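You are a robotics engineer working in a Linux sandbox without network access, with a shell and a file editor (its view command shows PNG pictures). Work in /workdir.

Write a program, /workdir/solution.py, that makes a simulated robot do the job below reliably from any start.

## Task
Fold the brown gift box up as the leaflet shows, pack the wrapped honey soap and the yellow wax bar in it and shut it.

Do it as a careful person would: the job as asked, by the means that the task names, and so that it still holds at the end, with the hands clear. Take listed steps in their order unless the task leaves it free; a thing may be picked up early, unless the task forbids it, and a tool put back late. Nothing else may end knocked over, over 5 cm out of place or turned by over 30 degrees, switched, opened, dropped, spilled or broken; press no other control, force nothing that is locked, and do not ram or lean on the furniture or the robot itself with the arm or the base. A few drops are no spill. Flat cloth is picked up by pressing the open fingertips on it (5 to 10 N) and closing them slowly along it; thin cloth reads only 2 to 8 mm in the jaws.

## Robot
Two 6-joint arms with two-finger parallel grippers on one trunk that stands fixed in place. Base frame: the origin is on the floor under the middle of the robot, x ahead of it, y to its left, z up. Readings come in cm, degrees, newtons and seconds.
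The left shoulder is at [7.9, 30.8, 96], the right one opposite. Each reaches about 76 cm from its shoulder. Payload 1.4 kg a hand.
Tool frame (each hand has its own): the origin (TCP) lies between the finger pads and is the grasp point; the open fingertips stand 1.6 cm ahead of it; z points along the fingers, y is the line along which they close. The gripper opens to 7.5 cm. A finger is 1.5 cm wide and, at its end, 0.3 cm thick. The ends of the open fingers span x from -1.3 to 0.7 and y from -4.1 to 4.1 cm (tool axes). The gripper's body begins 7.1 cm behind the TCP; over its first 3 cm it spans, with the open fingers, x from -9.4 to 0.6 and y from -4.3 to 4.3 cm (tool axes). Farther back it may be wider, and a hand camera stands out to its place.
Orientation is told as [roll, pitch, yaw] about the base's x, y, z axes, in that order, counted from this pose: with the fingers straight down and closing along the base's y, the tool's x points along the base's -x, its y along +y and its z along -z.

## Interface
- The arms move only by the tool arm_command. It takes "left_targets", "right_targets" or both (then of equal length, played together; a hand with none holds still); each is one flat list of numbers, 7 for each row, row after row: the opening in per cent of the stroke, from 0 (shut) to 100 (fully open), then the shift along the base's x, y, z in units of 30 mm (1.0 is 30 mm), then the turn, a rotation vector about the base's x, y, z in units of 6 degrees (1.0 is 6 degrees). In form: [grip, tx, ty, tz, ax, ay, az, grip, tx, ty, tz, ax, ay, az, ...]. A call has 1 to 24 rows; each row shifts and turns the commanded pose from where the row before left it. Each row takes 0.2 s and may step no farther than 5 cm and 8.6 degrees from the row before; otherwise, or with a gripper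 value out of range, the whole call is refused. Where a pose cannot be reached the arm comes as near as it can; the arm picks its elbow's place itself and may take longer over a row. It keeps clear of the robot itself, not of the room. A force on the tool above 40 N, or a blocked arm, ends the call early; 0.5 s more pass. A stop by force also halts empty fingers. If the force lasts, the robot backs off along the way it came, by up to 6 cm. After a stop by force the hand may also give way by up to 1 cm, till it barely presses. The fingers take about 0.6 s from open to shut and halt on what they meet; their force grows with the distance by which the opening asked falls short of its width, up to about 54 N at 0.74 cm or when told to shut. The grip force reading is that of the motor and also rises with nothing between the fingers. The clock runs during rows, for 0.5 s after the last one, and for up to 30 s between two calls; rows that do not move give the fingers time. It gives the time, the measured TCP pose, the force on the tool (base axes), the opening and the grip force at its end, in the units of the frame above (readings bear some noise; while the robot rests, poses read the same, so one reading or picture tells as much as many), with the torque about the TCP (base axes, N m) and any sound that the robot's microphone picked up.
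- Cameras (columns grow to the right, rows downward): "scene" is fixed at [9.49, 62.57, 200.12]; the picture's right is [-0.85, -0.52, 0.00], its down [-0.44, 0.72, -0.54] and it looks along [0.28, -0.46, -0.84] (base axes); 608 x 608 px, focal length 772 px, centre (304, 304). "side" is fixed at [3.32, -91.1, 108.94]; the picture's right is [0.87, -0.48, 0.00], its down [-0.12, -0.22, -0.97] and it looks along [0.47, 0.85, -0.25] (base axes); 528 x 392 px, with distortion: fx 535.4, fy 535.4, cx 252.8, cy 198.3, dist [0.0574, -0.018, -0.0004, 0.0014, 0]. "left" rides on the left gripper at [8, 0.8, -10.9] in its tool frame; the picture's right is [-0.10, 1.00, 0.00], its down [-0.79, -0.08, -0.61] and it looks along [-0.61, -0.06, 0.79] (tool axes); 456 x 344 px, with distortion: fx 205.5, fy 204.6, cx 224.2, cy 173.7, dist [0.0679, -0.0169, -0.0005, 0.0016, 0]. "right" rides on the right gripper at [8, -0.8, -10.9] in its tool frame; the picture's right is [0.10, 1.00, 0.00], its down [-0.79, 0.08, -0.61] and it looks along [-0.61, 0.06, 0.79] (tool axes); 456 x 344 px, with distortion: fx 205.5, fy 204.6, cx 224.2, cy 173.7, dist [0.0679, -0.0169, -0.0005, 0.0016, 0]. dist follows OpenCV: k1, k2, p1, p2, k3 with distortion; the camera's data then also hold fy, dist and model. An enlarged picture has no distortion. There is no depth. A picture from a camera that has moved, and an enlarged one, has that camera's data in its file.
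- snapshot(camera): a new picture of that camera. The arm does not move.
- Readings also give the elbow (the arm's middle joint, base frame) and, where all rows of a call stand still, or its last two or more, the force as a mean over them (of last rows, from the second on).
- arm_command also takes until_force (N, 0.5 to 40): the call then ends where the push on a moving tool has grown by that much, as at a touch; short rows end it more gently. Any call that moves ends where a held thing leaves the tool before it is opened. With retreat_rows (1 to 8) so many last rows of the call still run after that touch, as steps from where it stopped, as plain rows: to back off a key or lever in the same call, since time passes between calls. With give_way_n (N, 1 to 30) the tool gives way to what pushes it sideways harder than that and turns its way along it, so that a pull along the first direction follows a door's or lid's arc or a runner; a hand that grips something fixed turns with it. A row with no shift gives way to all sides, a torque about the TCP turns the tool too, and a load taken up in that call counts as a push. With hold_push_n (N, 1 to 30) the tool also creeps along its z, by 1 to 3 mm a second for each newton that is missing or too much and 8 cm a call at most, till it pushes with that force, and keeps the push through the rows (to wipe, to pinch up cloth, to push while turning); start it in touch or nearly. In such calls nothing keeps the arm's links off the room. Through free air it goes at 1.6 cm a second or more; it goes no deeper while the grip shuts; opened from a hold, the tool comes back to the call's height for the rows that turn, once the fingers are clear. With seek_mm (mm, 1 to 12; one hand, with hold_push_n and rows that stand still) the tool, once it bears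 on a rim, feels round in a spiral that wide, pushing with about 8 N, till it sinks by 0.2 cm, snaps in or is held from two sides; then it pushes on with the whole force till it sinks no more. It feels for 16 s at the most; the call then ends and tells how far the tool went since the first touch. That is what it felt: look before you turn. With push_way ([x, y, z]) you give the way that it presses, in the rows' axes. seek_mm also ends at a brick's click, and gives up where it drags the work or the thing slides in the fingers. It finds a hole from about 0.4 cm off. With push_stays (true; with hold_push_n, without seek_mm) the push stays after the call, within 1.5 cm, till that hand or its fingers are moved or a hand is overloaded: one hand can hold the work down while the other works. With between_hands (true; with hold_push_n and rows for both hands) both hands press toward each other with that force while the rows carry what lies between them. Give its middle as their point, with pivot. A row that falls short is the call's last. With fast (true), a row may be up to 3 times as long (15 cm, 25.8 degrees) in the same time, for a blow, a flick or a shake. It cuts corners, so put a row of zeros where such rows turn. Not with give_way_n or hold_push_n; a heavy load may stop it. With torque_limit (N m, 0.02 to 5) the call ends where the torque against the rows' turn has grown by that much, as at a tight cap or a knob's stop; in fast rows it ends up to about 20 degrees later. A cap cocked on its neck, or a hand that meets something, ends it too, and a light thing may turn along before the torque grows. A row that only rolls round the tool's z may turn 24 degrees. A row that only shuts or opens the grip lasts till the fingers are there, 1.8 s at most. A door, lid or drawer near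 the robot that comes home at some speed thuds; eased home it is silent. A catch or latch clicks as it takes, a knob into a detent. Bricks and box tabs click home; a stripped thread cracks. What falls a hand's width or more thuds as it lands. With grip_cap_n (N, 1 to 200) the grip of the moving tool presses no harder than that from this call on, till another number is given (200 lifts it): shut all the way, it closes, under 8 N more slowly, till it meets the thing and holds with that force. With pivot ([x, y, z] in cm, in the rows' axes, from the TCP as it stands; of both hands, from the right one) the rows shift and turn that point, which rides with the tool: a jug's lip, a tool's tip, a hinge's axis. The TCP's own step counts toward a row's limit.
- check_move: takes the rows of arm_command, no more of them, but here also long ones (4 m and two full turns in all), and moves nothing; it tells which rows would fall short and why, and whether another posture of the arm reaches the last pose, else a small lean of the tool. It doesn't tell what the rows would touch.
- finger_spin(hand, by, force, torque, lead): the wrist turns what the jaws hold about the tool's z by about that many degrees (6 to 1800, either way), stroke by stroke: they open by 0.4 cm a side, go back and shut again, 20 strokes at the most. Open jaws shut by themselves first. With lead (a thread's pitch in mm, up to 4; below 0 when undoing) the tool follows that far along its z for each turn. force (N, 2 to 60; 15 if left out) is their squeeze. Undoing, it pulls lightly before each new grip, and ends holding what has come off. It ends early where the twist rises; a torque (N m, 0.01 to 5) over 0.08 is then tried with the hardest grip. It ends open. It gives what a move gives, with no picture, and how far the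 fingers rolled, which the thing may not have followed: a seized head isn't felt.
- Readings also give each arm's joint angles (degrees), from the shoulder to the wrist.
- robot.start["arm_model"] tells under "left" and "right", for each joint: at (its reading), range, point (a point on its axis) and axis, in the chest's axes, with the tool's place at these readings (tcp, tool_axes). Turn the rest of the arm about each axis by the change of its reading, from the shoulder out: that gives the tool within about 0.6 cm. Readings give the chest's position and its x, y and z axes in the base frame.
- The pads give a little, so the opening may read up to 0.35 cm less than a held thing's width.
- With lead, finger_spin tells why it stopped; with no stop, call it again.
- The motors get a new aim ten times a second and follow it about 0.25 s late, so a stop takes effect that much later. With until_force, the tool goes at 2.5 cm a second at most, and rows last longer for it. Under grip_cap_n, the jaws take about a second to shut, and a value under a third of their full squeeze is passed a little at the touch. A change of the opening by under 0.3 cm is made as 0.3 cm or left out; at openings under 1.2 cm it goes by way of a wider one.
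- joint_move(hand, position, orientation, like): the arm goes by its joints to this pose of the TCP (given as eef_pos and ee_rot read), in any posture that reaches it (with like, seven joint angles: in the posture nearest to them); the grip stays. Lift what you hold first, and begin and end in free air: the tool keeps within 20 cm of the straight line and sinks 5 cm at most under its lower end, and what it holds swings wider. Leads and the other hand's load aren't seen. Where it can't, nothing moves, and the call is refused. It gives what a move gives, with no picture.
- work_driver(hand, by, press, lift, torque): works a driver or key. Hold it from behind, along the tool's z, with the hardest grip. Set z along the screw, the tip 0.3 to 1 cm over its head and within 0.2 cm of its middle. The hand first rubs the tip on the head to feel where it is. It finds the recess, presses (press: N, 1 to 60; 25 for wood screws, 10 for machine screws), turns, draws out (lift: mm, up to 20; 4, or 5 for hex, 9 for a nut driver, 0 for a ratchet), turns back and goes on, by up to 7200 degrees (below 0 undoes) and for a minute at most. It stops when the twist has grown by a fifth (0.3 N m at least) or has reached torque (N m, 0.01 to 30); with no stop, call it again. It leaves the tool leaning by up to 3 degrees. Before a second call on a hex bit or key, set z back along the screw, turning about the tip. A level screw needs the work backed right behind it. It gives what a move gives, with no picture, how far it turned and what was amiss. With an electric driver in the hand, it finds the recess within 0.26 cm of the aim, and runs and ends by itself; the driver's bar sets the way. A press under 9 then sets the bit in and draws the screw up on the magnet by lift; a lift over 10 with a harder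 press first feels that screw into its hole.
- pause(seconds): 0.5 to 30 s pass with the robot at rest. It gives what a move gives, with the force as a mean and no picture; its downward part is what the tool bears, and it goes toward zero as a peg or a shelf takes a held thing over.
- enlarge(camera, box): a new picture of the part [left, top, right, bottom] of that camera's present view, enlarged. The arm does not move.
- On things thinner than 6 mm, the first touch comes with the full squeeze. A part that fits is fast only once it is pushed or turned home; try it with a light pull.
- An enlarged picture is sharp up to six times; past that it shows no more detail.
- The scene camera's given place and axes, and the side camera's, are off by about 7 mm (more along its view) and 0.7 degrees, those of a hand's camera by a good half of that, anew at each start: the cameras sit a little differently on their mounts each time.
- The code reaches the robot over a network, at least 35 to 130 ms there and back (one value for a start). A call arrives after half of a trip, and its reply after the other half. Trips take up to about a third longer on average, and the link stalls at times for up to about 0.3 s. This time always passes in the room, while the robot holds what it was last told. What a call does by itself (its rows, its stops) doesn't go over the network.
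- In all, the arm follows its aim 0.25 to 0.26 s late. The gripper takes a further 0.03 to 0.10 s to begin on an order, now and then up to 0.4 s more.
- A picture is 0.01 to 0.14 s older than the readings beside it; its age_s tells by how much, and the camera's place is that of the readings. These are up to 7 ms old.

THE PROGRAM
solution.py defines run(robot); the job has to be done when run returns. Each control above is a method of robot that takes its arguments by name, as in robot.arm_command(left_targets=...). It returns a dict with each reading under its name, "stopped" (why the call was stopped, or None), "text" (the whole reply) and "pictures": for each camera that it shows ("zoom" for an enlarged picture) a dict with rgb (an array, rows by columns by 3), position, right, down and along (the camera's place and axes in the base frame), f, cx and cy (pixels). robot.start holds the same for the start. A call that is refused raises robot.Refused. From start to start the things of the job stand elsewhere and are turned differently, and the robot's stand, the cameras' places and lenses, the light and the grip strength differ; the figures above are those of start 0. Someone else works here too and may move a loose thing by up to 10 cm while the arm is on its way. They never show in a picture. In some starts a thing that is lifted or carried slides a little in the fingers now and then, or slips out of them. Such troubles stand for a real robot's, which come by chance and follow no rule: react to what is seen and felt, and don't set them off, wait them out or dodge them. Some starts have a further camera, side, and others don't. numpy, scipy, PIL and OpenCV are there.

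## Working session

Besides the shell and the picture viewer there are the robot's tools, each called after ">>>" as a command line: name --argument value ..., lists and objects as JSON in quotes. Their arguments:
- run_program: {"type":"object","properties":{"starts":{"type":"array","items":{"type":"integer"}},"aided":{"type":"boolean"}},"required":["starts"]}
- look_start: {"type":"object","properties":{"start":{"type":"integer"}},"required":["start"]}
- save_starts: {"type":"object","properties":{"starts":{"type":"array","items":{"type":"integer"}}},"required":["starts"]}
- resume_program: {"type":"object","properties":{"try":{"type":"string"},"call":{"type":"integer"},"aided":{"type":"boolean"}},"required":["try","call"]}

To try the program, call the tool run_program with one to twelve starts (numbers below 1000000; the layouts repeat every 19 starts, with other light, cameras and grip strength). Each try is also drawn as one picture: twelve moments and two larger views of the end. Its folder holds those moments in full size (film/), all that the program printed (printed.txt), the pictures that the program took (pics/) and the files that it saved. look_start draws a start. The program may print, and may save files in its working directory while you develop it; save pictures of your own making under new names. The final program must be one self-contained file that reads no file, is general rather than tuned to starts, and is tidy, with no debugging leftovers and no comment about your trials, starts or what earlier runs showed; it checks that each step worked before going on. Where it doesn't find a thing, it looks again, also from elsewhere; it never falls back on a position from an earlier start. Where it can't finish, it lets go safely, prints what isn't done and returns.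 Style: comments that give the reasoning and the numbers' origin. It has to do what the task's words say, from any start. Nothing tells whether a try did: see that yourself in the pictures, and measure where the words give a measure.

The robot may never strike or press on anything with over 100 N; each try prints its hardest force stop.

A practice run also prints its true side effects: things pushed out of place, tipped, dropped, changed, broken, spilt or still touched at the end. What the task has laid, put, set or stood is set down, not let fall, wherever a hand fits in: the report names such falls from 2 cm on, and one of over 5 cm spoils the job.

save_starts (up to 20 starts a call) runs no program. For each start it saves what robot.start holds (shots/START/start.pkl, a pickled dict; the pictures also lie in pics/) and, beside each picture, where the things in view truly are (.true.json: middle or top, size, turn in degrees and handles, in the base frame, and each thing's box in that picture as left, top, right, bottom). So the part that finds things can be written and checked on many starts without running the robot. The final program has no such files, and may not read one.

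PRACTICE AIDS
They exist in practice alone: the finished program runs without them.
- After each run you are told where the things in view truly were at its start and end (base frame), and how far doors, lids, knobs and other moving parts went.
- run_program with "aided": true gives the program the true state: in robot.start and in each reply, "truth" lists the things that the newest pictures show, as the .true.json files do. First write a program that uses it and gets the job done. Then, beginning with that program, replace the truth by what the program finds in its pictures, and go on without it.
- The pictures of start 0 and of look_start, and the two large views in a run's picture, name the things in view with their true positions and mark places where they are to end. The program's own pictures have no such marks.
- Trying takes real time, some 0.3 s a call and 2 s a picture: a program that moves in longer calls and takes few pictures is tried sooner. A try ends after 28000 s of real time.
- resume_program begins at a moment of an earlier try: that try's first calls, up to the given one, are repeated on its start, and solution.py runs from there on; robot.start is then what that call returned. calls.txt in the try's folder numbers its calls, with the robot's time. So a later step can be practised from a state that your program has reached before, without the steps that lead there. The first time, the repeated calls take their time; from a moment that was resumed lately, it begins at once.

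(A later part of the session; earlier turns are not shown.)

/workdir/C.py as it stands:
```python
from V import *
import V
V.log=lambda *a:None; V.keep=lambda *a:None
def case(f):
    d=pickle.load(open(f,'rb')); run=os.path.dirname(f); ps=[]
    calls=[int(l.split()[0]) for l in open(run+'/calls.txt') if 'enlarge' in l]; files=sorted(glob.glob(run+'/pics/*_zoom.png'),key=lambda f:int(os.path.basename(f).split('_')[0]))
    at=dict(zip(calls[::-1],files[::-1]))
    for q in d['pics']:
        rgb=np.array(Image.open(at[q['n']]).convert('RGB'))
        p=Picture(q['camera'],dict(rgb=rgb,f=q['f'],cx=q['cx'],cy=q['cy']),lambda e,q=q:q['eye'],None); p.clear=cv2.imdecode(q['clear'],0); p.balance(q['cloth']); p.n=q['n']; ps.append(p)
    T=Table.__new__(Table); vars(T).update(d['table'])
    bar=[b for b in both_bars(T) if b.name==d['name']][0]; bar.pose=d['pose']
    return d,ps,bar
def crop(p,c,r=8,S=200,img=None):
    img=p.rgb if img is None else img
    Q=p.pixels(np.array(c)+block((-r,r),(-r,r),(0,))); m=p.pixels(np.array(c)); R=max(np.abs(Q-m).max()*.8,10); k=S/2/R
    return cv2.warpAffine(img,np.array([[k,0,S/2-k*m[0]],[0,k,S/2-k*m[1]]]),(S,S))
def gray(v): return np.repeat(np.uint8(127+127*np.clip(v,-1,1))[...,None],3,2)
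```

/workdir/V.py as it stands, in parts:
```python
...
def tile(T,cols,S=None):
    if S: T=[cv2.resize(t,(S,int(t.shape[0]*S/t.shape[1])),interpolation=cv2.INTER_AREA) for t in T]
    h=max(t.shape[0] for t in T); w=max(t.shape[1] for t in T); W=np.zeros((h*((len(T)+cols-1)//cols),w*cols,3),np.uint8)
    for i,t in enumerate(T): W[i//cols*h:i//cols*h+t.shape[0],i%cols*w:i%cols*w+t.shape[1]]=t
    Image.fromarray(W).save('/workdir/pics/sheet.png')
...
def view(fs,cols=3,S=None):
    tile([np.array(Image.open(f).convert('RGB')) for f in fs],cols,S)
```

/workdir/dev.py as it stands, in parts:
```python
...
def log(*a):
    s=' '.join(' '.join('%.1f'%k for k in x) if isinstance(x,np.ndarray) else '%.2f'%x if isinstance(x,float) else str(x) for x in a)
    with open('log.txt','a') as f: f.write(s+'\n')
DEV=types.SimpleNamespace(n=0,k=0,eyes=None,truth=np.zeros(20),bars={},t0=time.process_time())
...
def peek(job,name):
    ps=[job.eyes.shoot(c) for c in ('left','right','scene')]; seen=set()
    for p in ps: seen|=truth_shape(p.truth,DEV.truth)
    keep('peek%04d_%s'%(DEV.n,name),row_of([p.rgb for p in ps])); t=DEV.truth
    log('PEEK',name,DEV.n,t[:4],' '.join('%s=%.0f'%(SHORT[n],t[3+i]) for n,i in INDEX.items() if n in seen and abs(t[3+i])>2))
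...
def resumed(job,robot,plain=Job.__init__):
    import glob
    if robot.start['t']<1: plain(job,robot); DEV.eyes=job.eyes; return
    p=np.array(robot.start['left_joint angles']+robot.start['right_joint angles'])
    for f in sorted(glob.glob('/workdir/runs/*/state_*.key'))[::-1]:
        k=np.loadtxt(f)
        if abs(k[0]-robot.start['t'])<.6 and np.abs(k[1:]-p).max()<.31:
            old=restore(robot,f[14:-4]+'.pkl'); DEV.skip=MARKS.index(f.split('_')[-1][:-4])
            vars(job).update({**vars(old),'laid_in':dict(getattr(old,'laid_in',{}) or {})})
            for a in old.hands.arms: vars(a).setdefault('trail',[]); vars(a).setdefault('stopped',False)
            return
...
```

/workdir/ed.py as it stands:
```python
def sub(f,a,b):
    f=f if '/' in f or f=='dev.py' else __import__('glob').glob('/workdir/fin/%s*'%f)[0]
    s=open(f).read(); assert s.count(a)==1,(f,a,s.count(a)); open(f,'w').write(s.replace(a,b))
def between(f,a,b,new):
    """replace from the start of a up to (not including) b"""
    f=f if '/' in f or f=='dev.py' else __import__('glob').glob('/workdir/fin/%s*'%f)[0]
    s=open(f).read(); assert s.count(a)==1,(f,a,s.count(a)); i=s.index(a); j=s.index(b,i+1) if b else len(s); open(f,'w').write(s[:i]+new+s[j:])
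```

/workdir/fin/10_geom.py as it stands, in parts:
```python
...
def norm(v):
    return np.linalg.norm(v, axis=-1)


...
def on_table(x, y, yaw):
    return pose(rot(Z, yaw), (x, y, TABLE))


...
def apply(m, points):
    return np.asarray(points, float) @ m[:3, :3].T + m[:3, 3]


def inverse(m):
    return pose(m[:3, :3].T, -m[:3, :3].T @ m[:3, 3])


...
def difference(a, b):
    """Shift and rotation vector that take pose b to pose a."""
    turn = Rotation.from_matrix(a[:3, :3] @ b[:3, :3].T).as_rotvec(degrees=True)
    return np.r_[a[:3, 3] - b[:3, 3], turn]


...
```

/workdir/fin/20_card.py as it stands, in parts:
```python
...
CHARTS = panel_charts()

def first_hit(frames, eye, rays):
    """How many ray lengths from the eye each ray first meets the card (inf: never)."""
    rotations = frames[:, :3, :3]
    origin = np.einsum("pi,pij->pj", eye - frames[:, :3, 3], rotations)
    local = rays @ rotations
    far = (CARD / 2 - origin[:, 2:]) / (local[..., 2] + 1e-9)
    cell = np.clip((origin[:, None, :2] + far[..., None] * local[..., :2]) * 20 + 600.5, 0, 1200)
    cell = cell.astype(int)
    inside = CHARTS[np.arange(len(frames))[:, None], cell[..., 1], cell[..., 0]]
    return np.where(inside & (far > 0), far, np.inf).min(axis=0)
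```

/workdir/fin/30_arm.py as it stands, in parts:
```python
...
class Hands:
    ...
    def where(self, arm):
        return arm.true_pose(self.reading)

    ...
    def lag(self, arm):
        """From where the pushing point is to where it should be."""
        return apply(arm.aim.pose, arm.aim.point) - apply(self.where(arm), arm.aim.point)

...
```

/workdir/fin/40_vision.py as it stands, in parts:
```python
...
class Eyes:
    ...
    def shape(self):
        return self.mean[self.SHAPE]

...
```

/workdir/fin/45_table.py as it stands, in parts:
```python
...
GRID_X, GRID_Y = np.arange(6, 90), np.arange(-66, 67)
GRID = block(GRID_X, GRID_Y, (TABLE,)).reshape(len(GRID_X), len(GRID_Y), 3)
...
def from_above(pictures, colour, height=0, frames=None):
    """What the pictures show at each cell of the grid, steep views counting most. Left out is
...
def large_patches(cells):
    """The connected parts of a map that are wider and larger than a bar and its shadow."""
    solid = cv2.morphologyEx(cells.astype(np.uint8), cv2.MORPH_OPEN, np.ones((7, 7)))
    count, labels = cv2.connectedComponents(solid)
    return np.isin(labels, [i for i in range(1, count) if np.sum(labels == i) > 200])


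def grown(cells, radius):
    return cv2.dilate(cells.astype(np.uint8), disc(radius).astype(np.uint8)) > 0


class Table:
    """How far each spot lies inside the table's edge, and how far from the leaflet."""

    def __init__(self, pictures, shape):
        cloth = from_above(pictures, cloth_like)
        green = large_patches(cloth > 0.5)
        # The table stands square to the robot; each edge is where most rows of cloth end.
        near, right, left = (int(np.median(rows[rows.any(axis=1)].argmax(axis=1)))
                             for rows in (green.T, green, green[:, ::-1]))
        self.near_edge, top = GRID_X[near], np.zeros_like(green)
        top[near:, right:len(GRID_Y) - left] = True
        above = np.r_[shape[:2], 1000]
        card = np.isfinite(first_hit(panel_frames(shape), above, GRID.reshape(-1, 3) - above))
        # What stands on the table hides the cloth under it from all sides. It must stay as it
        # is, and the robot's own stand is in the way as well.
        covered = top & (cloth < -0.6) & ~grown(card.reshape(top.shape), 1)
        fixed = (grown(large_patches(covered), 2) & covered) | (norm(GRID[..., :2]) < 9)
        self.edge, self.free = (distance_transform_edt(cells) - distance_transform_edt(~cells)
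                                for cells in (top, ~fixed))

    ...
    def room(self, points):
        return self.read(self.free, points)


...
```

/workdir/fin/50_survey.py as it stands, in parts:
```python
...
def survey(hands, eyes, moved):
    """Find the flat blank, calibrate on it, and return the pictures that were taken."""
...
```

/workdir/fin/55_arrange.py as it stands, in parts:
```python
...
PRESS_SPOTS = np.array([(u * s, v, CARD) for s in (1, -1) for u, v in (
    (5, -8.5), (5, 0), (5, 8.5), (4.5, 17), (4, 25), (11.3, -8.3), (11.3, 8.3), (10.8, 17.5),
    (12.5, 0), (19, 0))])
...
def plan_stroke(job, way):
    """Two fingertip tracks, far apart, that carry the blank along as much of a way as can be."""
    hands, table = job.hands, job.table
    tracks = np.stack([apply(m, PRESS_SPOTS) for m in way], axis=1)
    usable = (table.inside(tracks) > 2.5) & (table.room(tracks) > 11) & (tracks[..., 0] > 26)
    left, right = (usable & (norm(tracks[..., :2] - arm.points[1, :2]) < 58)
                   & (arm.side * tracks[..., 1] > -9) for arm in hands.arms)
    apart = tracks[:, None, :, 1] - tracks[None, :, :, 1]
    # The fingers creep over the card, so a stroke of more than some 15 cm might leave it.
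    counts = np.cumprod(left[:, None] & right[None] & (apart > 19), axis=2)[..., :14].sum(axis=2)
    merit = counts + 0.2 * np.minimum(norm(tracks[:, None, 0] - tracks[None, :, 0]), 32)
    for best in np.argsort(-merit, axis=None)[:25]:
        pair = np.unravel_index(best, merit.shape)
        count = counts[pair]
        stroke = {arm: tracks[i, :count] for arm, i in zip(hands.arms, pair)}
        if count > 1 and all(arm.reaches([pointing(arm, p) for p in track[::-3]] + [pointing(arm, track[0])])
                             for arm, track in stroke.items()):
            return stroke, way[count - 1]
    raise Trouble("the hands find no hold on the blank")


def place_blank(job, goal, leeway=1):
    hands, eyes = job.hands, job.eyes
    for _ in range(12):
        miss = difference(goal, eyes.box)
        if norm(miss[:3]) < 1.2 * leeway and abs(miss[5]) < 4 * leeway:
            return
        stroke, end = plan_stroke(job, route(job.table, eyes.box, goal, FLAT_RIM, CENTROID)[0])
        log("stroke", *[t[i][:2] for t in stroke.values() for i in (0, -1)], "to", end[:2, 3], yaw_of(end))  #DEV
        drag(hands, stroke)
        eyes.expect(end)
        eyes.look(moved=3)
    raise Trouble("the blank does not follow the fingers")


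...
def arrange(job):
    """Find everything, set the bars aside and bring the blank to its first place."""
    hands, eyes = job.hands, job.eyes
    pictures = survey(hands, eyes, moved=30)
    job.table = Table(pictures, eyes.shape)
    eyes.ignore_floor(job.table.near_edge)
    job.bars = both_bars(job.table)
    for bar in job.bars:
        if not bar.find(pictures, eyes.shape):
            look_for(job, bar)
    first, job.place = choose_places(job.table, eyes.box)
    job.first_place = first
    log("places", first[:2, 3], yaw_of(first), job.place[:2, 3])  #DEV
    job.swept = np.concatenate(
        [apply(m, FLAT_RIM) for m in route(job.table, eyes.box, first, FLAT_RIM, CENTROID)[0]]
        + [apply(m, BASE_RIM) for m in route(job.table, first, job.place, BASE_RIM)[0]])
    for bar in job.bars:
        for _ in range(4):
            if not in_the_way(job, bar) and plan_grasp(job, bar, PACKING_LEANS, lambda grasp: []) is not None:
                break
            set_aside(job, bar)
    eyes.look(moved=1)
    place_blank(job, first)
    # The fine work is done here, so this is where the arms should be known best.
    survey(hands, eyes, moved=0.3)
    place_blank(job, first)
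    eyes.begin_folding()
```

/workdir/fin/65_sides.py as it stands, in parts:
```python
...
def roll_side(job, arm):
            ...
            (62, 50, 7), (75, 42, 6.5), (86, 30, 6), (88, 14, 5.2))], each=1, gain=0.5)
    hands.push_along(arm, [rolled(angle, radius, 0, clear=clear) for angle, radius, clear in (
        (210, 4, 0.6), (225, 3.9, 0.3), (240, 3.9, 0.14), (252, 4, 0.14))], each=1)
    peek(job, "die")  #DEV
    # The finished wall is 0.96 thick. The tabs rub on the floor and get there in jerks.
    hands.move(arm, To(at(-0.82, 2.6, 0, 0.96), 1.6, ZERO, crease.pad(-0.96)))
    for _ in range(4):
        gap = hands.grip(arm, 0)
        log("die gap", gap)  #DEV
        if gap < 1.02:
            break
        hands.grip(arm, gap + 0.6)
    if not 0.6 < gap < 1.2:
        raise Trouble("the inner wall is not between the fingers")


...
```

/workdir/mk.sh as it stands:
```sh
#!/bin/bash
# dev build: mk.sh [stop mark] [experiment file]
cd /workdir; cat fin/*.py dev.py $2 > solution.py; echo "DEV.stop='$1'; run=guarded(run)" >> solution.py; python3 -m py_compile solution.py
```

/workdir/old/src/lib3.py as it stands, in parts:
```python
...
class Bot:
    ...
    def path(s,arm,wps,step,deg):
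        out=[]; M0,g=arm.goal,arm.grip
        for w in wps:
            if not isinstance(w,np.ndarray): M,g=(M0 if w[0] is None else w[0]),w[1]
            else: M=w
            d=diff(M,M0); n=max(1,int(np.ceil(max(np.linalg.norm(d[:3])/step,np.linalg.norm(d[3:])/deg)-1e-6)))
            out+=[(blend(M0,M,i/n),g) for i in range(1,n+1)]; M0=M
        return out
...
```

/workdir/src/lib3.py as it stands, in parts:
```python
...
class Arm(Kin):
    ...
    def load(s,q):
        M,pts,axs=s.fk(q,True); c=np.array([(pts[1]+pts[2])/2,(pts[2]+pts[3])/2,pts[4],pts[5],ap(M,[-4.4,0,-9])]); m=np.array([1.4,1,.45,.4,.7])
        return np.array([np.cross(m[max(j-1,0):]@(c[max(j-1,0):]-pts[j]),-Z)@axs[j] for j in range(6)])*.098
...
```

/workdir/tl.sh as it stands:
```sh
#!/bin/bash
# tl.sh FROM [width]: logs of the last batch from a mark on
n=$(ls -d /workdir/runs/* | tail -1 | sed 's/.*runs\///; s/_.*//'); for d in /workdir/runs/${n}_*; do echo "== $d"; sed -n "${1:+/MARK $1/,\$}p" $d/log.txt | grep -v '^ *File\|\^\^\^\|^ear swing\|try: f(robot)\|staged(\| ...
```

View /workdir/runs/089_start302/film.png

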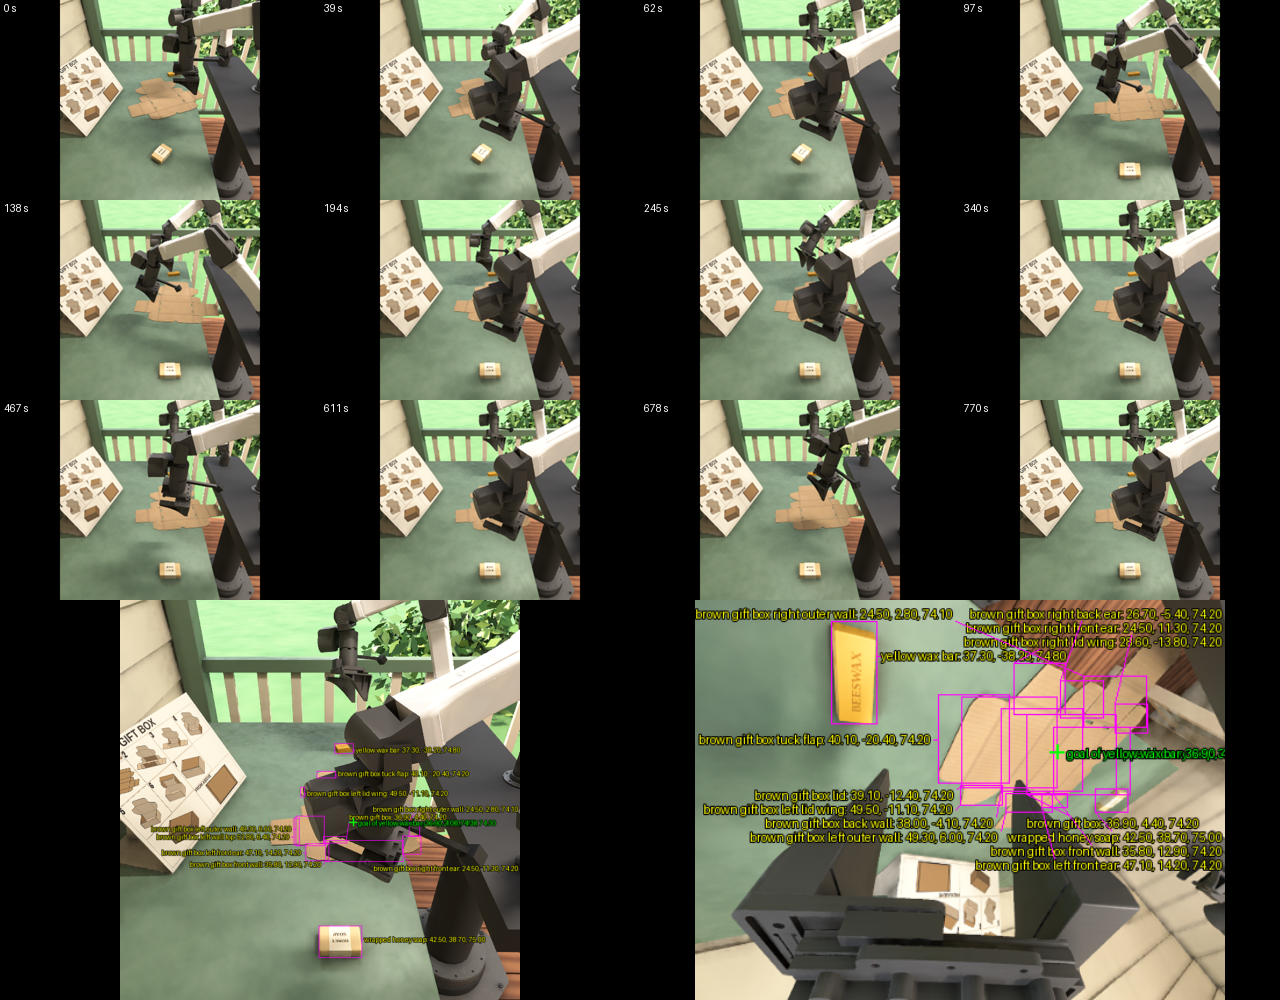

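```bash
cd /workdir && cat > c4.py <<'E'
from C import *
T=[]
for f in sorted(glob.glob('runs/089_start302/find*.pkl'),key=lambda f:int(f.split('find')[1][:-4]))[:12]:
    d=pickle.load(open(f,'rb')); print(f,d['name'],d['table']['near_edge'],len(d['pics']),d['n'])
for f in ('runs/089_start302/find030.pkl',sorted(glob.glob('runs/089_start302/find08*.pkl'))[0]):
    d,ps,bar=case(f); c=from_above(ps,cloth_like); rgb=np.stack([from_above(ps,lambda p:p.rgb[...,i]) for i in range(3)],-1)
    T+=[cv2.resize(x[::-1,::-1],None,fx=4,fy=4,interpolation=0) for x in (np.uint8(rgb),gray(c),gray(np.minimum(bar.table.edge,bar.table.free)/8))]
    print([ps[i].camera for i in range(len(ps))],[q['cloth'] for q in d['pics']][:2],d['pics'][-3]['cloth'])
tile(T,3)
E
python3 c4.py; for d in runs/08[59]_*; do python3 -c "
import pickle,glob,sys
f=sorted(glob.glob('$d/find*.pkl'))[0]; d=pickle.load(open(f,'rb')); print('$d'[-8:],int('$d'.split('start')[1])%19,d['table']['near_edge'],end=' | ')"; grep -m1 ^places $d/log.txt; done
```

```text
runs/089_start302/find030.pkl soap 37 25 51
runs/089_start302/find032.pkl wax bar 37 25 51
runs/089_start302/find038.pkl soap 37 1 54
runs/089_start302/find040.pkl soap 37 1 71
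runs/089_start302/find084.pkl soap 40 25 233
runs/089_start302/find086.pkl wax bar 40 25 233
runs/089_start302/find092.pkl wax bar 40 1 234
runs/089_start302/find093.pkl wax bar 40 1 237
runs/089_start302/find099.pkl wax bar 40 2 239
runs/089_start302/find105.pkl wax bar 40 3 241
runs/089_start302/find111.pkl wax bar 40 4 243
runs/089_start302/find117.pkl wax bar 40 5 246
['scene', 'left', 'left', 'left', 'left', 'left', 'left', 'left', 'left', 'left', 'left', 'left', 'scene', 'right', 'right', 'right', 'right', 'right', 'right', 'right', 'right', 'right', 'right', 'right', 'scene'] [array([-0.11,  0.08]), array([-0.1 ,  0.13])] [-0.13  0.06]
['scene', 'left', 'left', 'left', 'left', 'left', 'left', 'left', 'left', 'left', 'left', 'left', 'scene', 'right', 'right', 'right', 'right', 'right', 'right', 'right', 'right', 'right', 'right', 'right', 'scene'] [array([-0.11,  0.08]), array([-0.1 ,  0.13])] [-0.13  0.06]
start100 5 27 | places 34.5 0.0 5.00 38.0 0.0
start103 8 17 | places 33.0 0.0 175.00 38.0 0.0
start201 11 27 | places 34.5 0.0 175.00 38.0 0.0
start212 3 26 | places 33.0 0.0 5.00 38.0 0.0
start213 4 16 | places 33.0 0.0 5.00 37.0 0.0
start214 5 27 | places 34.5 0.0 5.00 38.0 0.0
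start216 7 27 | places 34.5 0.0 175.00 38.0 0.0
start218 9 17 | places 33.0 0.0 5.00 38.0 0.0
start302 17 37 | places 34.5 0.0 175.00 40.0 0.0
start303 18 19 | places 33.0 0.0 175.00 38.0 0.0
start304 0 27 | places 34.5 0.0 5.00 38.0 0.0
start305 1 22 | places 33.0 0.0 175.00 38.0 0.0
start306 2 21 | places 33.0 0.0 175.00 38.0 0.0
start307 3 26 | places 33.0 0.0 5.00 38.0 0.0
start308 4 18 | places 33.0 0.0 5.00 37.0 0.0
start309 5 27 | places 34.5 0.0 5.00 38.0 0.0
start310 6 22 | places 33.0 0.0 5.00 38.0 0.0
start311 7 27 | places 34.5 0.0 175.00 38.0 0.0
```

View /workdir/pics/sheet.png

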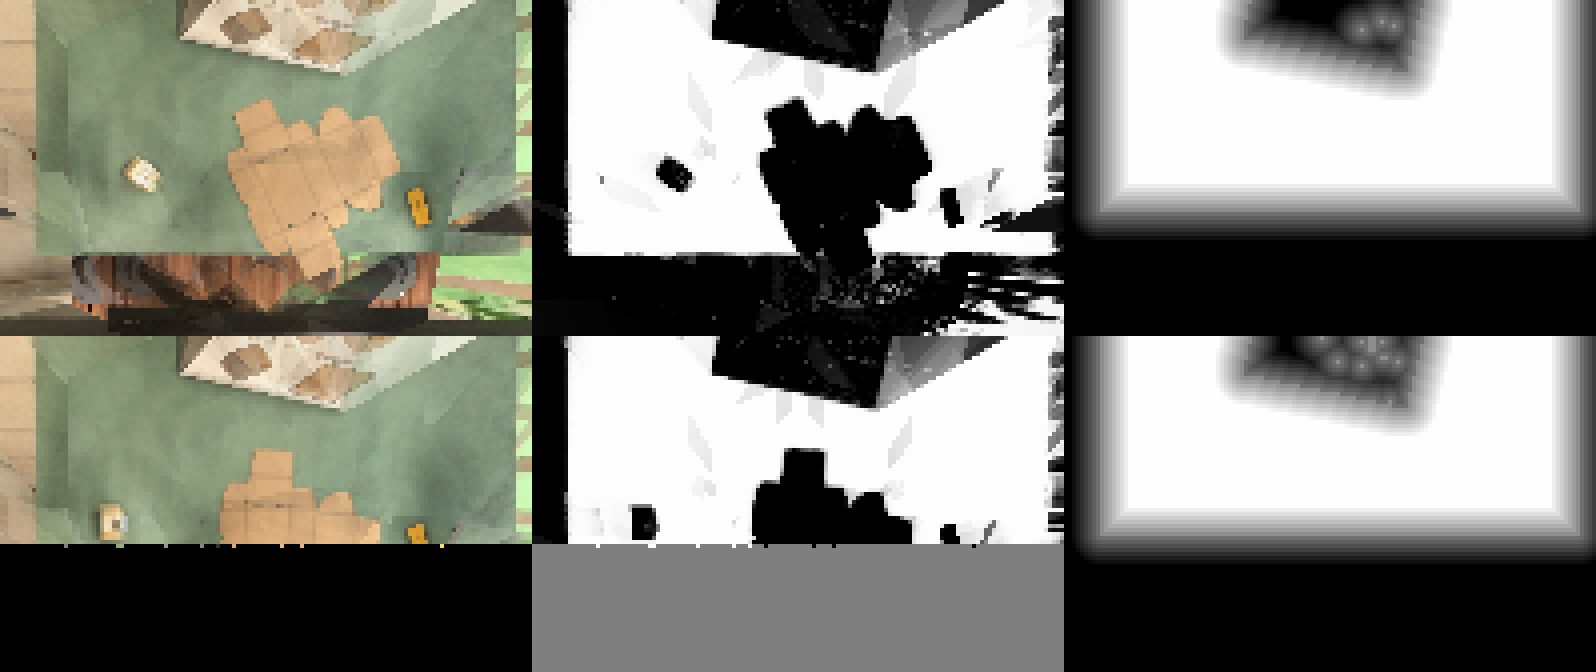

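```bash
cd /workdir && cat > /tmp/e8.py <<'E'
import sys; sys.path.insert(0,'/workdir')
from ed import *
sub('45','''        near, right, left = (int(np.median(rows[rows.any(axis=1)].argmax(axis=1)))
                             for rows in (green.T, green, green[:, ::-1]))
''','''        near, right, left = (commonest(rows[rows.any(axis=1)].argmax(axis=1))
                             for rows in (green.T, green, green[:, ::-1]))
''')
sub('45','''class Table:''','''def commonest(numbers):
    """The whole number that has most of these next to it."""
    return np.convolve(np.bincount(numbers, minlength=3), (1, 2, 1), "same").argmax()


class Table:''')
sub('55','''    pictures = survey(hands, eyes, moved=30)
''','''    eyes.floor = []
    pictures = survey(hands, eyes, moved=30)
''')
sub('55','''    for _ in range(12):
        miss = difference(goal, eyes.box)
        if norm(miss[:3]) < 1.2 * leeway and abs(miss[5]) < 4 * leeway:
            return
''','''    for leeway in leeway + np.maximum(np.arange(12) - 5, 0) / 5:     # less strict after many strokes
        miss = difference(goal, eyes.box)
        if norm(miss[:3]) < 1.2 * leeway and abs(miss[5]) < 4 * leeway:
            return
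''')
E
python3 /tmp/e8.py; cat > c5.py <<'E'
from C import *
T=[]
for r in sorted(glob.glob('runs/08[59]_*')):
    f=sorted(glob.glob(r+'/find*.pkl'))[0]; d,ps,bar=case(f); t=Table(ps,d['shape']); top=t.edge>0
    print(r[-8:],d['table']['near_edge'],t.near_edge,GRID_Y[top.any(0)][[0,-1]],end=' | ')
    rgb=np.uint8(np.stack([from_above(ps,lambda p:p.rgb[...,i]) for i in range(3)],-1)); rgb[np.abs(t.edge-1)<.1]=(255,0,0); rgb[np.abs(t.free-1)<.1]=(0,0,255)
    T.append(cv2.resize(rgb[::-1,::-1],None,fx=2,fy=2,interpolation=0))
tile(T,6)
E
python3 c5.py
```

```text
start100 27 27 [-66  52] | start103 17 16 [-56  62] | start201 27 25 [-55  63] | start212 26 26 [-63  57] | start213 16 16 [-66  47] | start214 27 27 [-66  52] | start216 27 27 [-57  61] | start218 17 17 [-62  58] | start302 37 27 [-62  57] | start303 19 16 [-56  63] | start304 27 27 [-66  52] | start305 22 22 [-66  52] | start306 21 21 [-66  53] | start307 26 26 [-62  57] | start308 18 6 [-66  47] | start309 27 27 [-66  52] | start310 22 22 [-51  66] | start311 27 27 [-57  62] | 
```

View /workdir/pics/sheet.png

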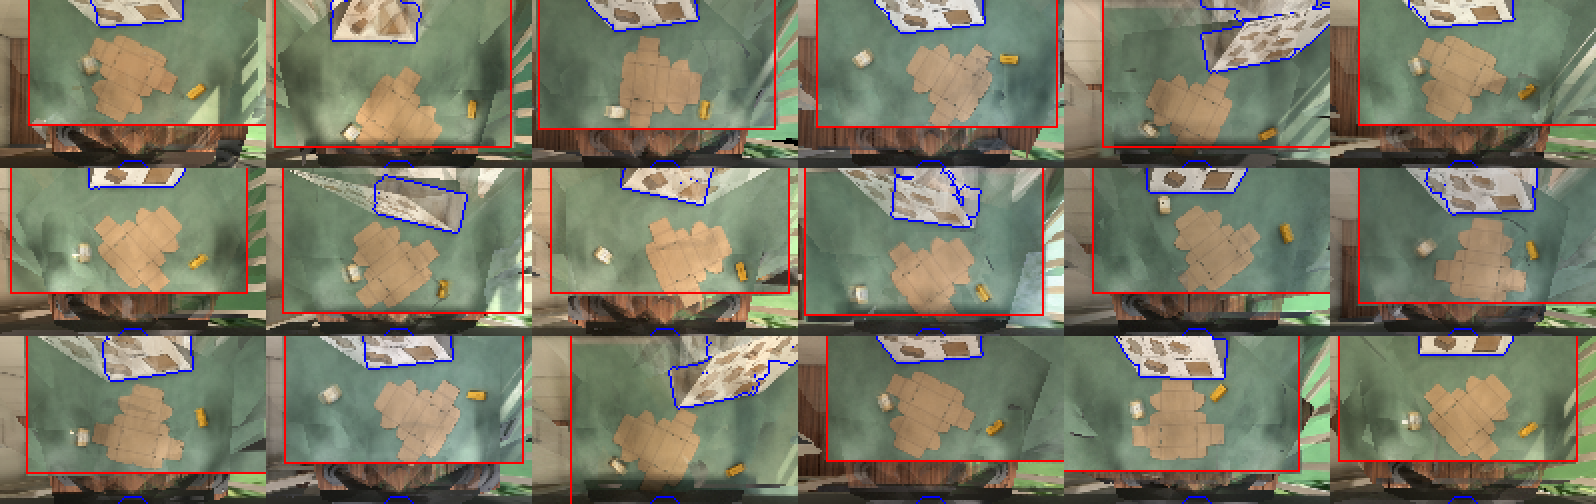

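```bash
cd /workdir && cat > /tmp/e9.py <<'E'
import sys; sys.path.insert(0,'/workdir')
from ed import *
sub('45','''        near, right, left = (commonest(rows[rows.any(axis=1)].argmax(axis=1))
                             for rows in (green.T, green, green[:, ::-1]))
''','''        near, right, left = (rows[rows.any(axis=1)].argmax(axis=1) for rows in (green.T, green, green[:, ::-1]))
        near = near[near > 0]       # the robot's dark stand can pass for cloth
        near, right, left = map(commonest, (near, right, left))
''')
E
python3 /tmp/e9.py; python3 c5.py; python3 -c "
from V import *
view(glob.glob('runs/089_start311/peek0113*')+glob.glob('runs/089_start304/peek0428*')+glob.glob('runs/089_start304/peek0444*'),1)"; sed -n 105,112p runs/089_start311/calls.txt
```

```text
start100 27 27 [-66  52] | start103 17 16 [-56  62] | start201 27 25 [-55  63] | start212 26 26 [-63  57] | start213 16 16 [-66  47] | start214 27 27 [-66  52] | start216 27 27 [-57  61] | start218 17 17 [-62  58] | start302 37 27 [-62  57] | start303 19 16 [-56  63] | start304 27 27 [-66  52] | start305 22 22 [-66  52] | start306 21 21 [-66  53] | start307 26 26 [-62  57] | start308 18 50 [-66  47] | start309 27 27 [-66  52] | start310 22 22 [-51  66] | start311 27 27 [-57  62] | 105 117.3 s enlarge
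106 117.3 s enlarge
107 118.7 s arm_command
108 119.9 s arm_command
109 121.4 s arm_command
110 125.0 s arm_command
111 125.0 s enlarge
112 125.1 s enlarge
```

View /workdir/pics/sheet.png

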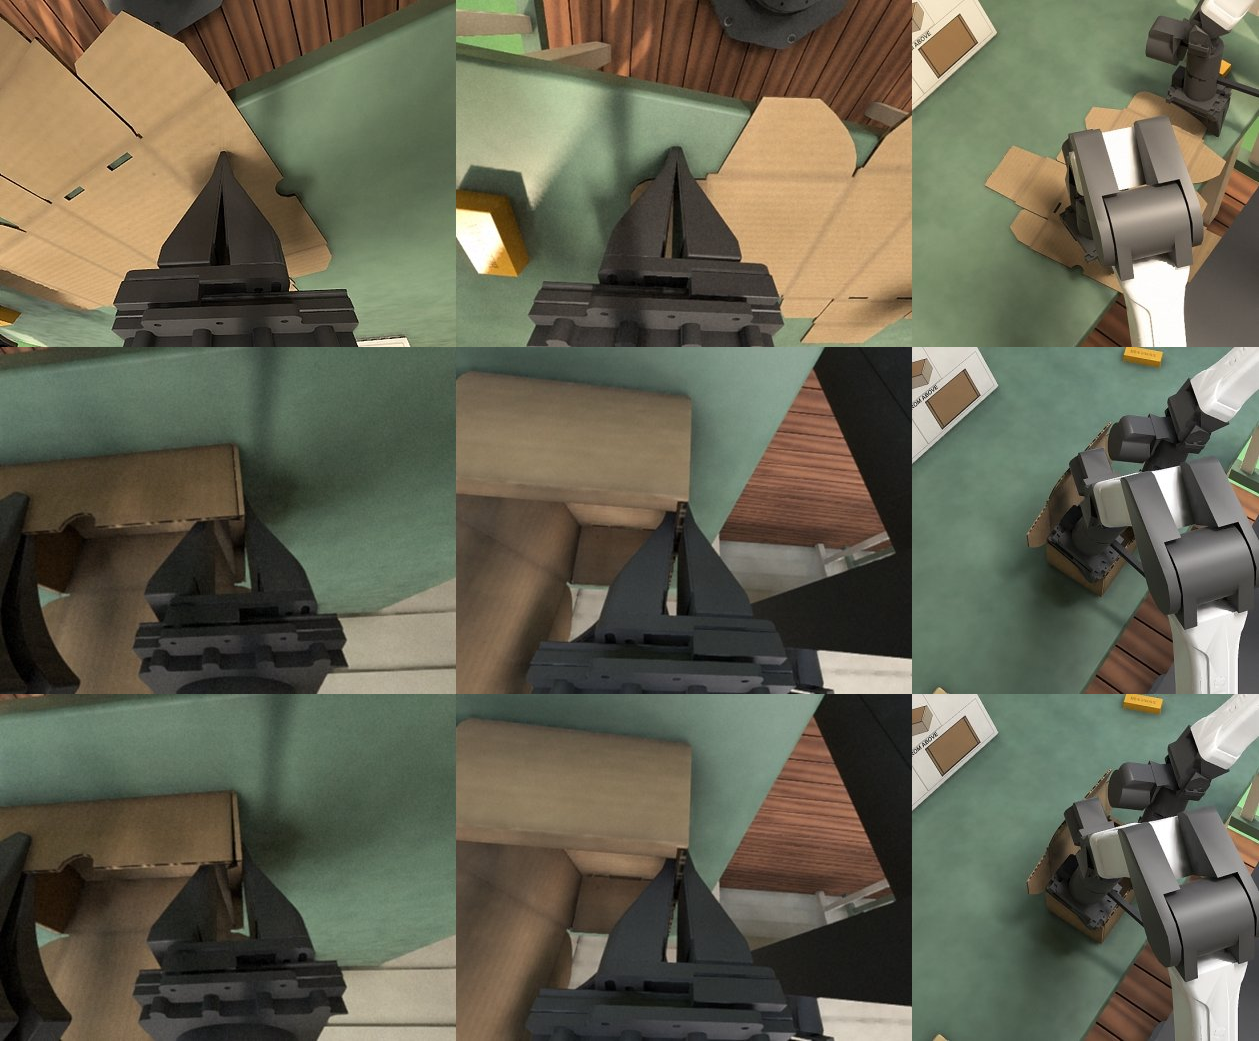

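```bash
cd /workdir && cat > /tmp/e10.py <<'E'
import sys; sys.path.insert(0,'/workdir')
from ed import *
between('45','        green = large_patches(cloth > 0.5)','        self.near_edge, top','''        # The robot's dark stand, which reaches to x = 14, can pass for cloth.
        green = large_patches((cloth > 0.5) & (GRID[..., 0] > 14))
        # The table stands square to the robot; each edge is where most rows of cloth end.
        near, right, left = (commonest(rows[rows.any(axis=1)].argmax(axis=1))
                             for rows in (green.T, green, green[:, ::-1]))
''')
between('45','        above = np.r_[shape[:2], 1000]','        # What stands on','''        card = on_blank(apply(inverse(on_table(*shape[:3])), GRID))
''')
sub('45','~grown(card.reshape(top.shape), 1)','~grown(card, 1)')
sub('20','''def first_hit(frames''','''def chart_cells(points):
    cells = np.clip(points[..., :2] * 20 + 600.5, 0, 1200).astype(int)
    return cells[..., 1], cells[..., 0]


def on_blank(points):
    """Which of these points in the card's frame lie on the flat blank?"""
    return CHARTS.any(axis=0)[chart_cells(points)]


def first_hit(frames''')
between('20','    cell = np.clip((origin','    return np.where(inside','''    rows, columns = chart_cells(origin[:, None] + far[..., None] * local)
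    inside = CHARTS[np.arange(len(frames))[:, None], rows, columns]
''')
sub('55','''    usable = (table.inside(tracks) > 2.5) & (table.room(tracks) > 11) & (tracks[..., 0] > 26)
''','''    # The fingers creep over the card by up to a third of their way, and must not leave it.
    crept = np.stack([apply(inverse(m), apply(m, PRESS_SPOTS) * 4 / 3 - tracks[:, 0] / 3) for m in way], axis=1)
    usable = on_blank(crept) & (table.inside(tracks) > 2.5) & (table.room(tracks) > 11) & (tracks[..., 0] > 26)
''')
sub('55','''    # The fingers creep over the card, so a stroke of more than some 15 cm might leave it.
''','')
sub('65','''        log("die gap", gap)  #DEV
''','''        log("die gap", gap, hands.reading[arm.name + "_grip_force"], hands.lag(arm))  #DEV
        if 1.02 < gap < 1.4: peek(job, "stuck")  #DEV
''')
E
python3 /tmp/e10.py; python3 c5.py; ./mk.sh tray
```

```text
start100 27 27 [-66  52] | start103 17 16 [-56  62] | start201 27 25 [-55  63] | start212 26 26 [-63  57] | start213 16 16 [-66  47] | start214 27 27 [-66  52] | start216 27 27 [-57  61] | start218 17 17 [-62  58] | start302 37 27 [-62  57] | start303 19 16 [-56  63] | start304 27 27 [-66  52] | start305 22 22 [-66  52] | start306 21 21 [-66  53] | start307 26 26 [-62  57] | start308 18 15 [-66  47] | start309 27 27 [-66  52] | start310 22 22 [-51  66] | start311 27 27 [-57  62] | 
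```

>>> resume_program --try "089_start304" --call 394 --aided true

```text
start 304: the program ran to its end; ended at 718 s after 0 calls; force stops 0; side effects: none; picture: runs/090_start304/film.png
truly, at the start (base frame, cm): brown gift box middle [43.5, -10.7, 74.1], turned -52.0 degrees; wrapped honey soap middle [69.2, 17.1, 75.0], turned -170.0 degrees; brown gift box inside top [43.8, -10.4, 74.3], turned -52.0 degrees; yellow wax bar middle [55.1, -43.3, 74.8], turned -160.0 degrees; brown gift box right front ear middle [43.8, -24.8, 74.1], turned to -0.0 degrees (shut 90.0, open 0.0)
truly, at the end (base frame, cm): brown gift box middle [36.9, 1.3, 74.1], turned -90.0 degrees; wrapped honey soap middle [39.5, 39.0, 75.0], turned 179.0 degrees; brown gift box inside top [37.3, 1.3, 74.3], turned -90.0 degrees; yellow wax bar middle [55.1, -43.3, 74.8], turned -160.0 degrees; brown gift box left inner wall middle [36.9, 20.7, 74.2], turned to -0.0 degrees (shut 90.0, open 0.0); brown gift box left lid wing middle [42.8, 11.8, 85.7], turned to 0.1 degrees (shut 90.0, open 0.0); brown gift box left wall top middle [36.9, 17.3, 74.2], turned to -0.1 degrees (shut 90.0, open 0.0); brown gift box right lid wing middle [42.7, -9.2, 85.7], turned to 1.3 degrees (shut 90.0, open 0.0); brown gift box left outer wall middle [36.9, 13.8, 74.2], turned to 0.1 degrees (shut 90.0, open 0.0); brown gift box right wall top middle [36.9, -7.7, 80.5], turned to 81.5 degrees (shut 90.0, open 0.0); brown gift box left front ear middle [33.8, 10.4, 77.3], turned to 87.2 degrees (shut 90.0, open 0.0); brown gift box left back ear middle [40.1, 10.5, 77.3], turned to 84.3 degrees (shut 90.0, open 0.0); brown gift box right outer wall middle [36.9, -8.1,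 77.3], turned to 89.6 degrees (shut 90.0, open 0.0); brown gift box right front ear middle [33.8, -7.7, 77.3], turned to 89.5 degrees (shut 90.0, open 0.0); brown gift box right inner wall middle [36.9, -7.4, 77.5], turned to 97.8 degrees (shut 90.0, open 0.0); brown gift box right back ear middle [40.1, -7.7, 77.3], turned to 89.5 degrees (shut 90.0, open 0.0)
truly, parts that move: brown gift box right front ear turns from 90 (shut) to 0 (open) degrees: -0 at the start, -5.7 to 147.2 on the way, 89.5 at the end; brown gift box left inner wall turns from 90 (shut) to 0 (open) degrees: 0 at the start, 0 to 0 on the way, -0 at the end; brown gift box left lid wing turns from 90 (shut) to 0 (open) degrees: 0 at the start, 0 to 0.2 on the way, 0.1 at the end; brown gift box left back ear turns from 90 (shut) to 0 (open) degrees: 0 at the start, -22.9 to 141.6 on the way, 84.3 at the end; brown gift box left wall top turns from 90 (shut) to 0 (open) degrees: 0 at the start, -0.1 to 0 on the way, -0.1 at the end; brown gift box left outer wall turns from 90 (shut) to 0 (open) degrees: -0 at the start, -0.6 to 0.1 on the way, 0.1 at the end; brown gift box front wall turns from 90 (shut) to 0 (open) degrees: 0 at the start, 0 to 137.7 on the way, 87.4 at the end; brown gift box right wall top turns from 90 (shut) to 0 (open) degrees: 0 at the start, -0.1 to 99.2 on the way, 81.5 at the end
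```

```bash
cd /workdir && ./tl.sh | head -30
```

```text
== /workdir/runs/090_start304
Traceback (most recent call last):
AttributeError: 'Job' object has no attribute 'eyes'

END calls 0 cpu 0
```

```bash
cd /workdir && sed -i "s/abs(k\[0\]-robot.start\['t'\])<.6 and np.abs(k\[1:\]-p).max()<.31/abs(k[0]-robot.start['t'])<5 and np.abs(k[1:]-p).max()<.5/" dev.py && ./mk.sh tray; cat runs/089_start304/state_right.key | tr '\n' ' ' | cut -c1-400; sed -n 390,396p runs/089_start304/calls.txt
```

```text
7.150000000000000000e+02 -2.069999999999999929e+01 1.719999999999999929e+01 0.000000000000000000e+00 9.459999999999999432e+01 7.720000000000000284e+01 6.700000000000000000e+01 -4.770000000000000284e+01 -2.039999999999999858e+01 1.980000000000000071e+01 0.000000000000000000e+00 9.229999999999999716e+01 8.029999999999999716e+01 6.289999999999999858e+01 -4.739999999999999858e+01 
390 715.3 s enlarge
391 715.4 s enlarge
392 717.4 s enlarge
393 717.6 s enlarge
394 717.7 s enlarge
395 722.1 s arm_command
396 723.8 s arm_command
```

>>> resume_program --try "089_start304" --call 394 --aided true

```text
start 304: the program ran to its end; ended at 800 s after 60 calls; force stops 0; side effects: none; picture: runs/091_start304/film.png
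truly, at the start (base frame, cm): brown gift box middle [43.5, -10.7, 74.1], turned -52.0 degrees; wrapped honey soap middle [69.2, 17.1, 75.0], turned -170.0 degrees; brown gift box inside top [43.8, -10.4, 74.3], turned -52.0 degrees; yellow wax bar middle [55.1, -43.3, 74.8], turned -160.0 degrees; brown gift box right front ear middle [43.8, -24.8, 74.1], turned to -0.0 degrees (shut 90.0, open 0.0)
truly, at the end (base frame, cm): brown gift box middle [37.1, 1.1, 74.1], turned -90.0 degrees; wrapped honey soap middle [39.5, 39.0, 75.0], turned 179.0 degrees; brown gift box inside top [37.5, 1.1, 74.3], turned -90.0 degrees; yellow wax bar middle [55.1, -43.3, 74.8], turned -160.0 degrees; brown gift box left lid wing middle [42.8, 11.6, 85.7], turned to 0.1 degrees (shut 90.0, open 0.0); brown gift box right lid wing middle [42.7, -9.4, 85.7], turned to 1.2 degrees (shut 90.0, open 0.0); brown gift box left wall top middle [37.2, 10.1, 80.5], turned to 84.8 degrees (shut 90.0, open 0.0); brown gift box right wall top middle [37.1, -7.9, 80.5], turned to 81.6 degrees (shut 90.0, open 0.0); brown gift box left outer wall middle [37.2, 10.5, 77.3], turned to 89.6 degrees (shut 90.0, open 0.0); brown gift box left front ear middle [34.1, 10.1, 77.2], turned to 89.5 degrees (shut 90.0, open 0.0); brown gift box left inner wall middle [37.2, 9.7, 77.4], turned to 94.6 degrees (shut 90.0, open 0.0); brown gift box left back ear middle [40.2, 10.1, 77.2], turned to 89.5 degrees (shut 90.0, open 0.0); brown gift box right outer wall middle [37.1, -8.2, 77.3], turned to 89.6 degrees (shut 90.0, open 0.0); brown gift box right inner wall middle [37.1, -7.5, 77.5], turned to 97.7 degrees (shut 90.0, open 0.0); brown gift box right back ear middle [40.1, -7.9, 77.2], turned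 to 89.5 degrees (shut 90.0, open 0.0); brown gift box tuck flap middle [42.2, 1.1, 93.6], turned to 17.9 degrees (shut 90.0, open 0.0)
truly, parts that move: brown gift box right front ear turns from 90 (shut) to 0 (open) degrees: -0 at the start, -0 to 89.5 on the way, 89.5 at the end; brown gift box left inner wall turns from 90 (shut) to 0 (open) degrees: -0 at the start, -0 to 99.7 on the way, 94.6 at the end; brown gift box left lid wing turns from 90 (shut) to 0 (open) degrees: 0.1 at the start, 0.1 to 0.1 on the way, 0.1 at the end; brown gift box left wall top turns from 90 (shut) to 0 (open) degrees: -0.1 at the start, -0.1 to 99.2 on the way, 84.8 at the end; brown gift box right lid wing turns from 90 (shut) to 0 (open) degrees: 1.3 at the start, 1.2 to 1.3 on the way, 1.2 at the end; brown gift box left outer wall turns from 90 (shut) to 0 (open) degrees: 0.1 at the start, 0.1 to 90.4 on the way, 89.6 at the end; brown gift box right wall top turns from 90 (shut) to 0 (open) degrees: 81.5 at the start, 81.5 to 81.6 on the way, 81.6 at the end; brown gift box left front ear turns from 90 (shut) to 0 (open) degrees: 87.2 at the start, 87.2 to 90 on the way, 89.5 at the end
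```

```bash
cd /workdir && ./tl.sh | head -30
```

```text
== /workdir/runs/091_start304
STEP lock the left side 0
fit91 c408 lrs q0.90/388 box 37.9 0.5 -90 Lou=3[4]
fit92 c415 lrs q0.84/458 box 37.9 0.6 -90 Lou=37
PEEK die 428 37.3 0.8 -91.0 0.0 front=90 back=88 Lto=99 Lin=60
die gap 1.40 53.60 0.0 0.4 -0.7
  >> 433 heard: click, click
die gap 0.88 54.10 0.1 0.1 -0.7
seat 0.94 8.70 -0.0 0.2 0.5
fit93 c451 lrs q0.95/708 box 37.9 0.7 -90 Lbaea=81[90] Lou=96[90] Lto=78[85] Lin=102[95]
fit94 c454 lrs q0.96/684 box 37.9 0.7 -90 front=89 back=88
MARK tray call 454 t 798.70 cpu 3
END calls 454 cpu 3
```

```bash
cd /workdir && for d in runs/08[59]_*; do echo -n "${d:14}: "; grep -E '^die gap|^seat|heard|^STEP lock' $d/log.txt | sed 's/STEP lock the \(.\).* side/| \1/; s/die gap //; s/seat \(\S*\) \(\S*\).*/s\2/; s/.*heard: click, click/CC/; s/.*heard: click/C/; s/.*heard: /H:/' | tr '\n' ' '; echo; done
```

```text
100: | r 0 1.58 0.86 CC s11.60 | l 0 1.29 0.86 CC s12.40 
103: | r 0 1.56 0.85 CC s21.30 | l 0 1.61 1.70 0.85 s30.30 s30.40 s30.10 | l 1 s32.60 s32.60 s33.10 | l 2 CC s14.10 
201: | r 0 1.67 1.50 1.36 0.86 s15.50 CC | l 0 0.86 CC s13.50 
212: | r 0 0.85 CC s13.50 | l 0 1.60 0.86 CC s11.30 
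213: | r 0 1.58 0.86 s27.80 s28.20 s28.70 CC s22.60 | l 0 1.58 0.86 CC s14.90 
214: | r 0 CC 0.85 s18.00 | l 0 0.85 s37.20 s37.20 s36.30 | l 1 s34.60 s34.30 s34.90 | l 2 CC s36.70 
216: | r 0 1.45 0.86 CC s15.10 | l 0 1.55 0.86 CC s15.30 
218: | r 0 0.85 CC s23.10 | l 0 0.87 CC s15.40 
302: 
303: | r 0 0.84 CC s4.90 | l 0 0.84 CC s5.30 
304: | r 0 1.54 0.84 CC s9.70 | l 0 1.65 1.29 1.33 1.29 | l 1 0.88 CC s9.10 
305: | r 0 0.85 CC s9.50 | l 0 0.85 CC s19.80 
306: | r 0 1.52 0.86 CC s11.90 | l 0 1.63 0.86 CC s9.70 
307: | r 0 1.22 0.89 CC s11.10 | l 0 1.29 0.85 CC s9.90 
308: | r 0 1.52 0.87 CC s9.80 | l 0 1.63 0.87 CC s8.60 
309: | r 0 1.61 0.86 CC s11.20 | l 0 1.30 0.86 CC s9.80 
310: | r 0 0.89 CC s10.90 | l 0 0.86 CC s9.20 
311: | r 0 0.87 CC s10.00 | l 0 1.65 0.84 CC s9.40 
```

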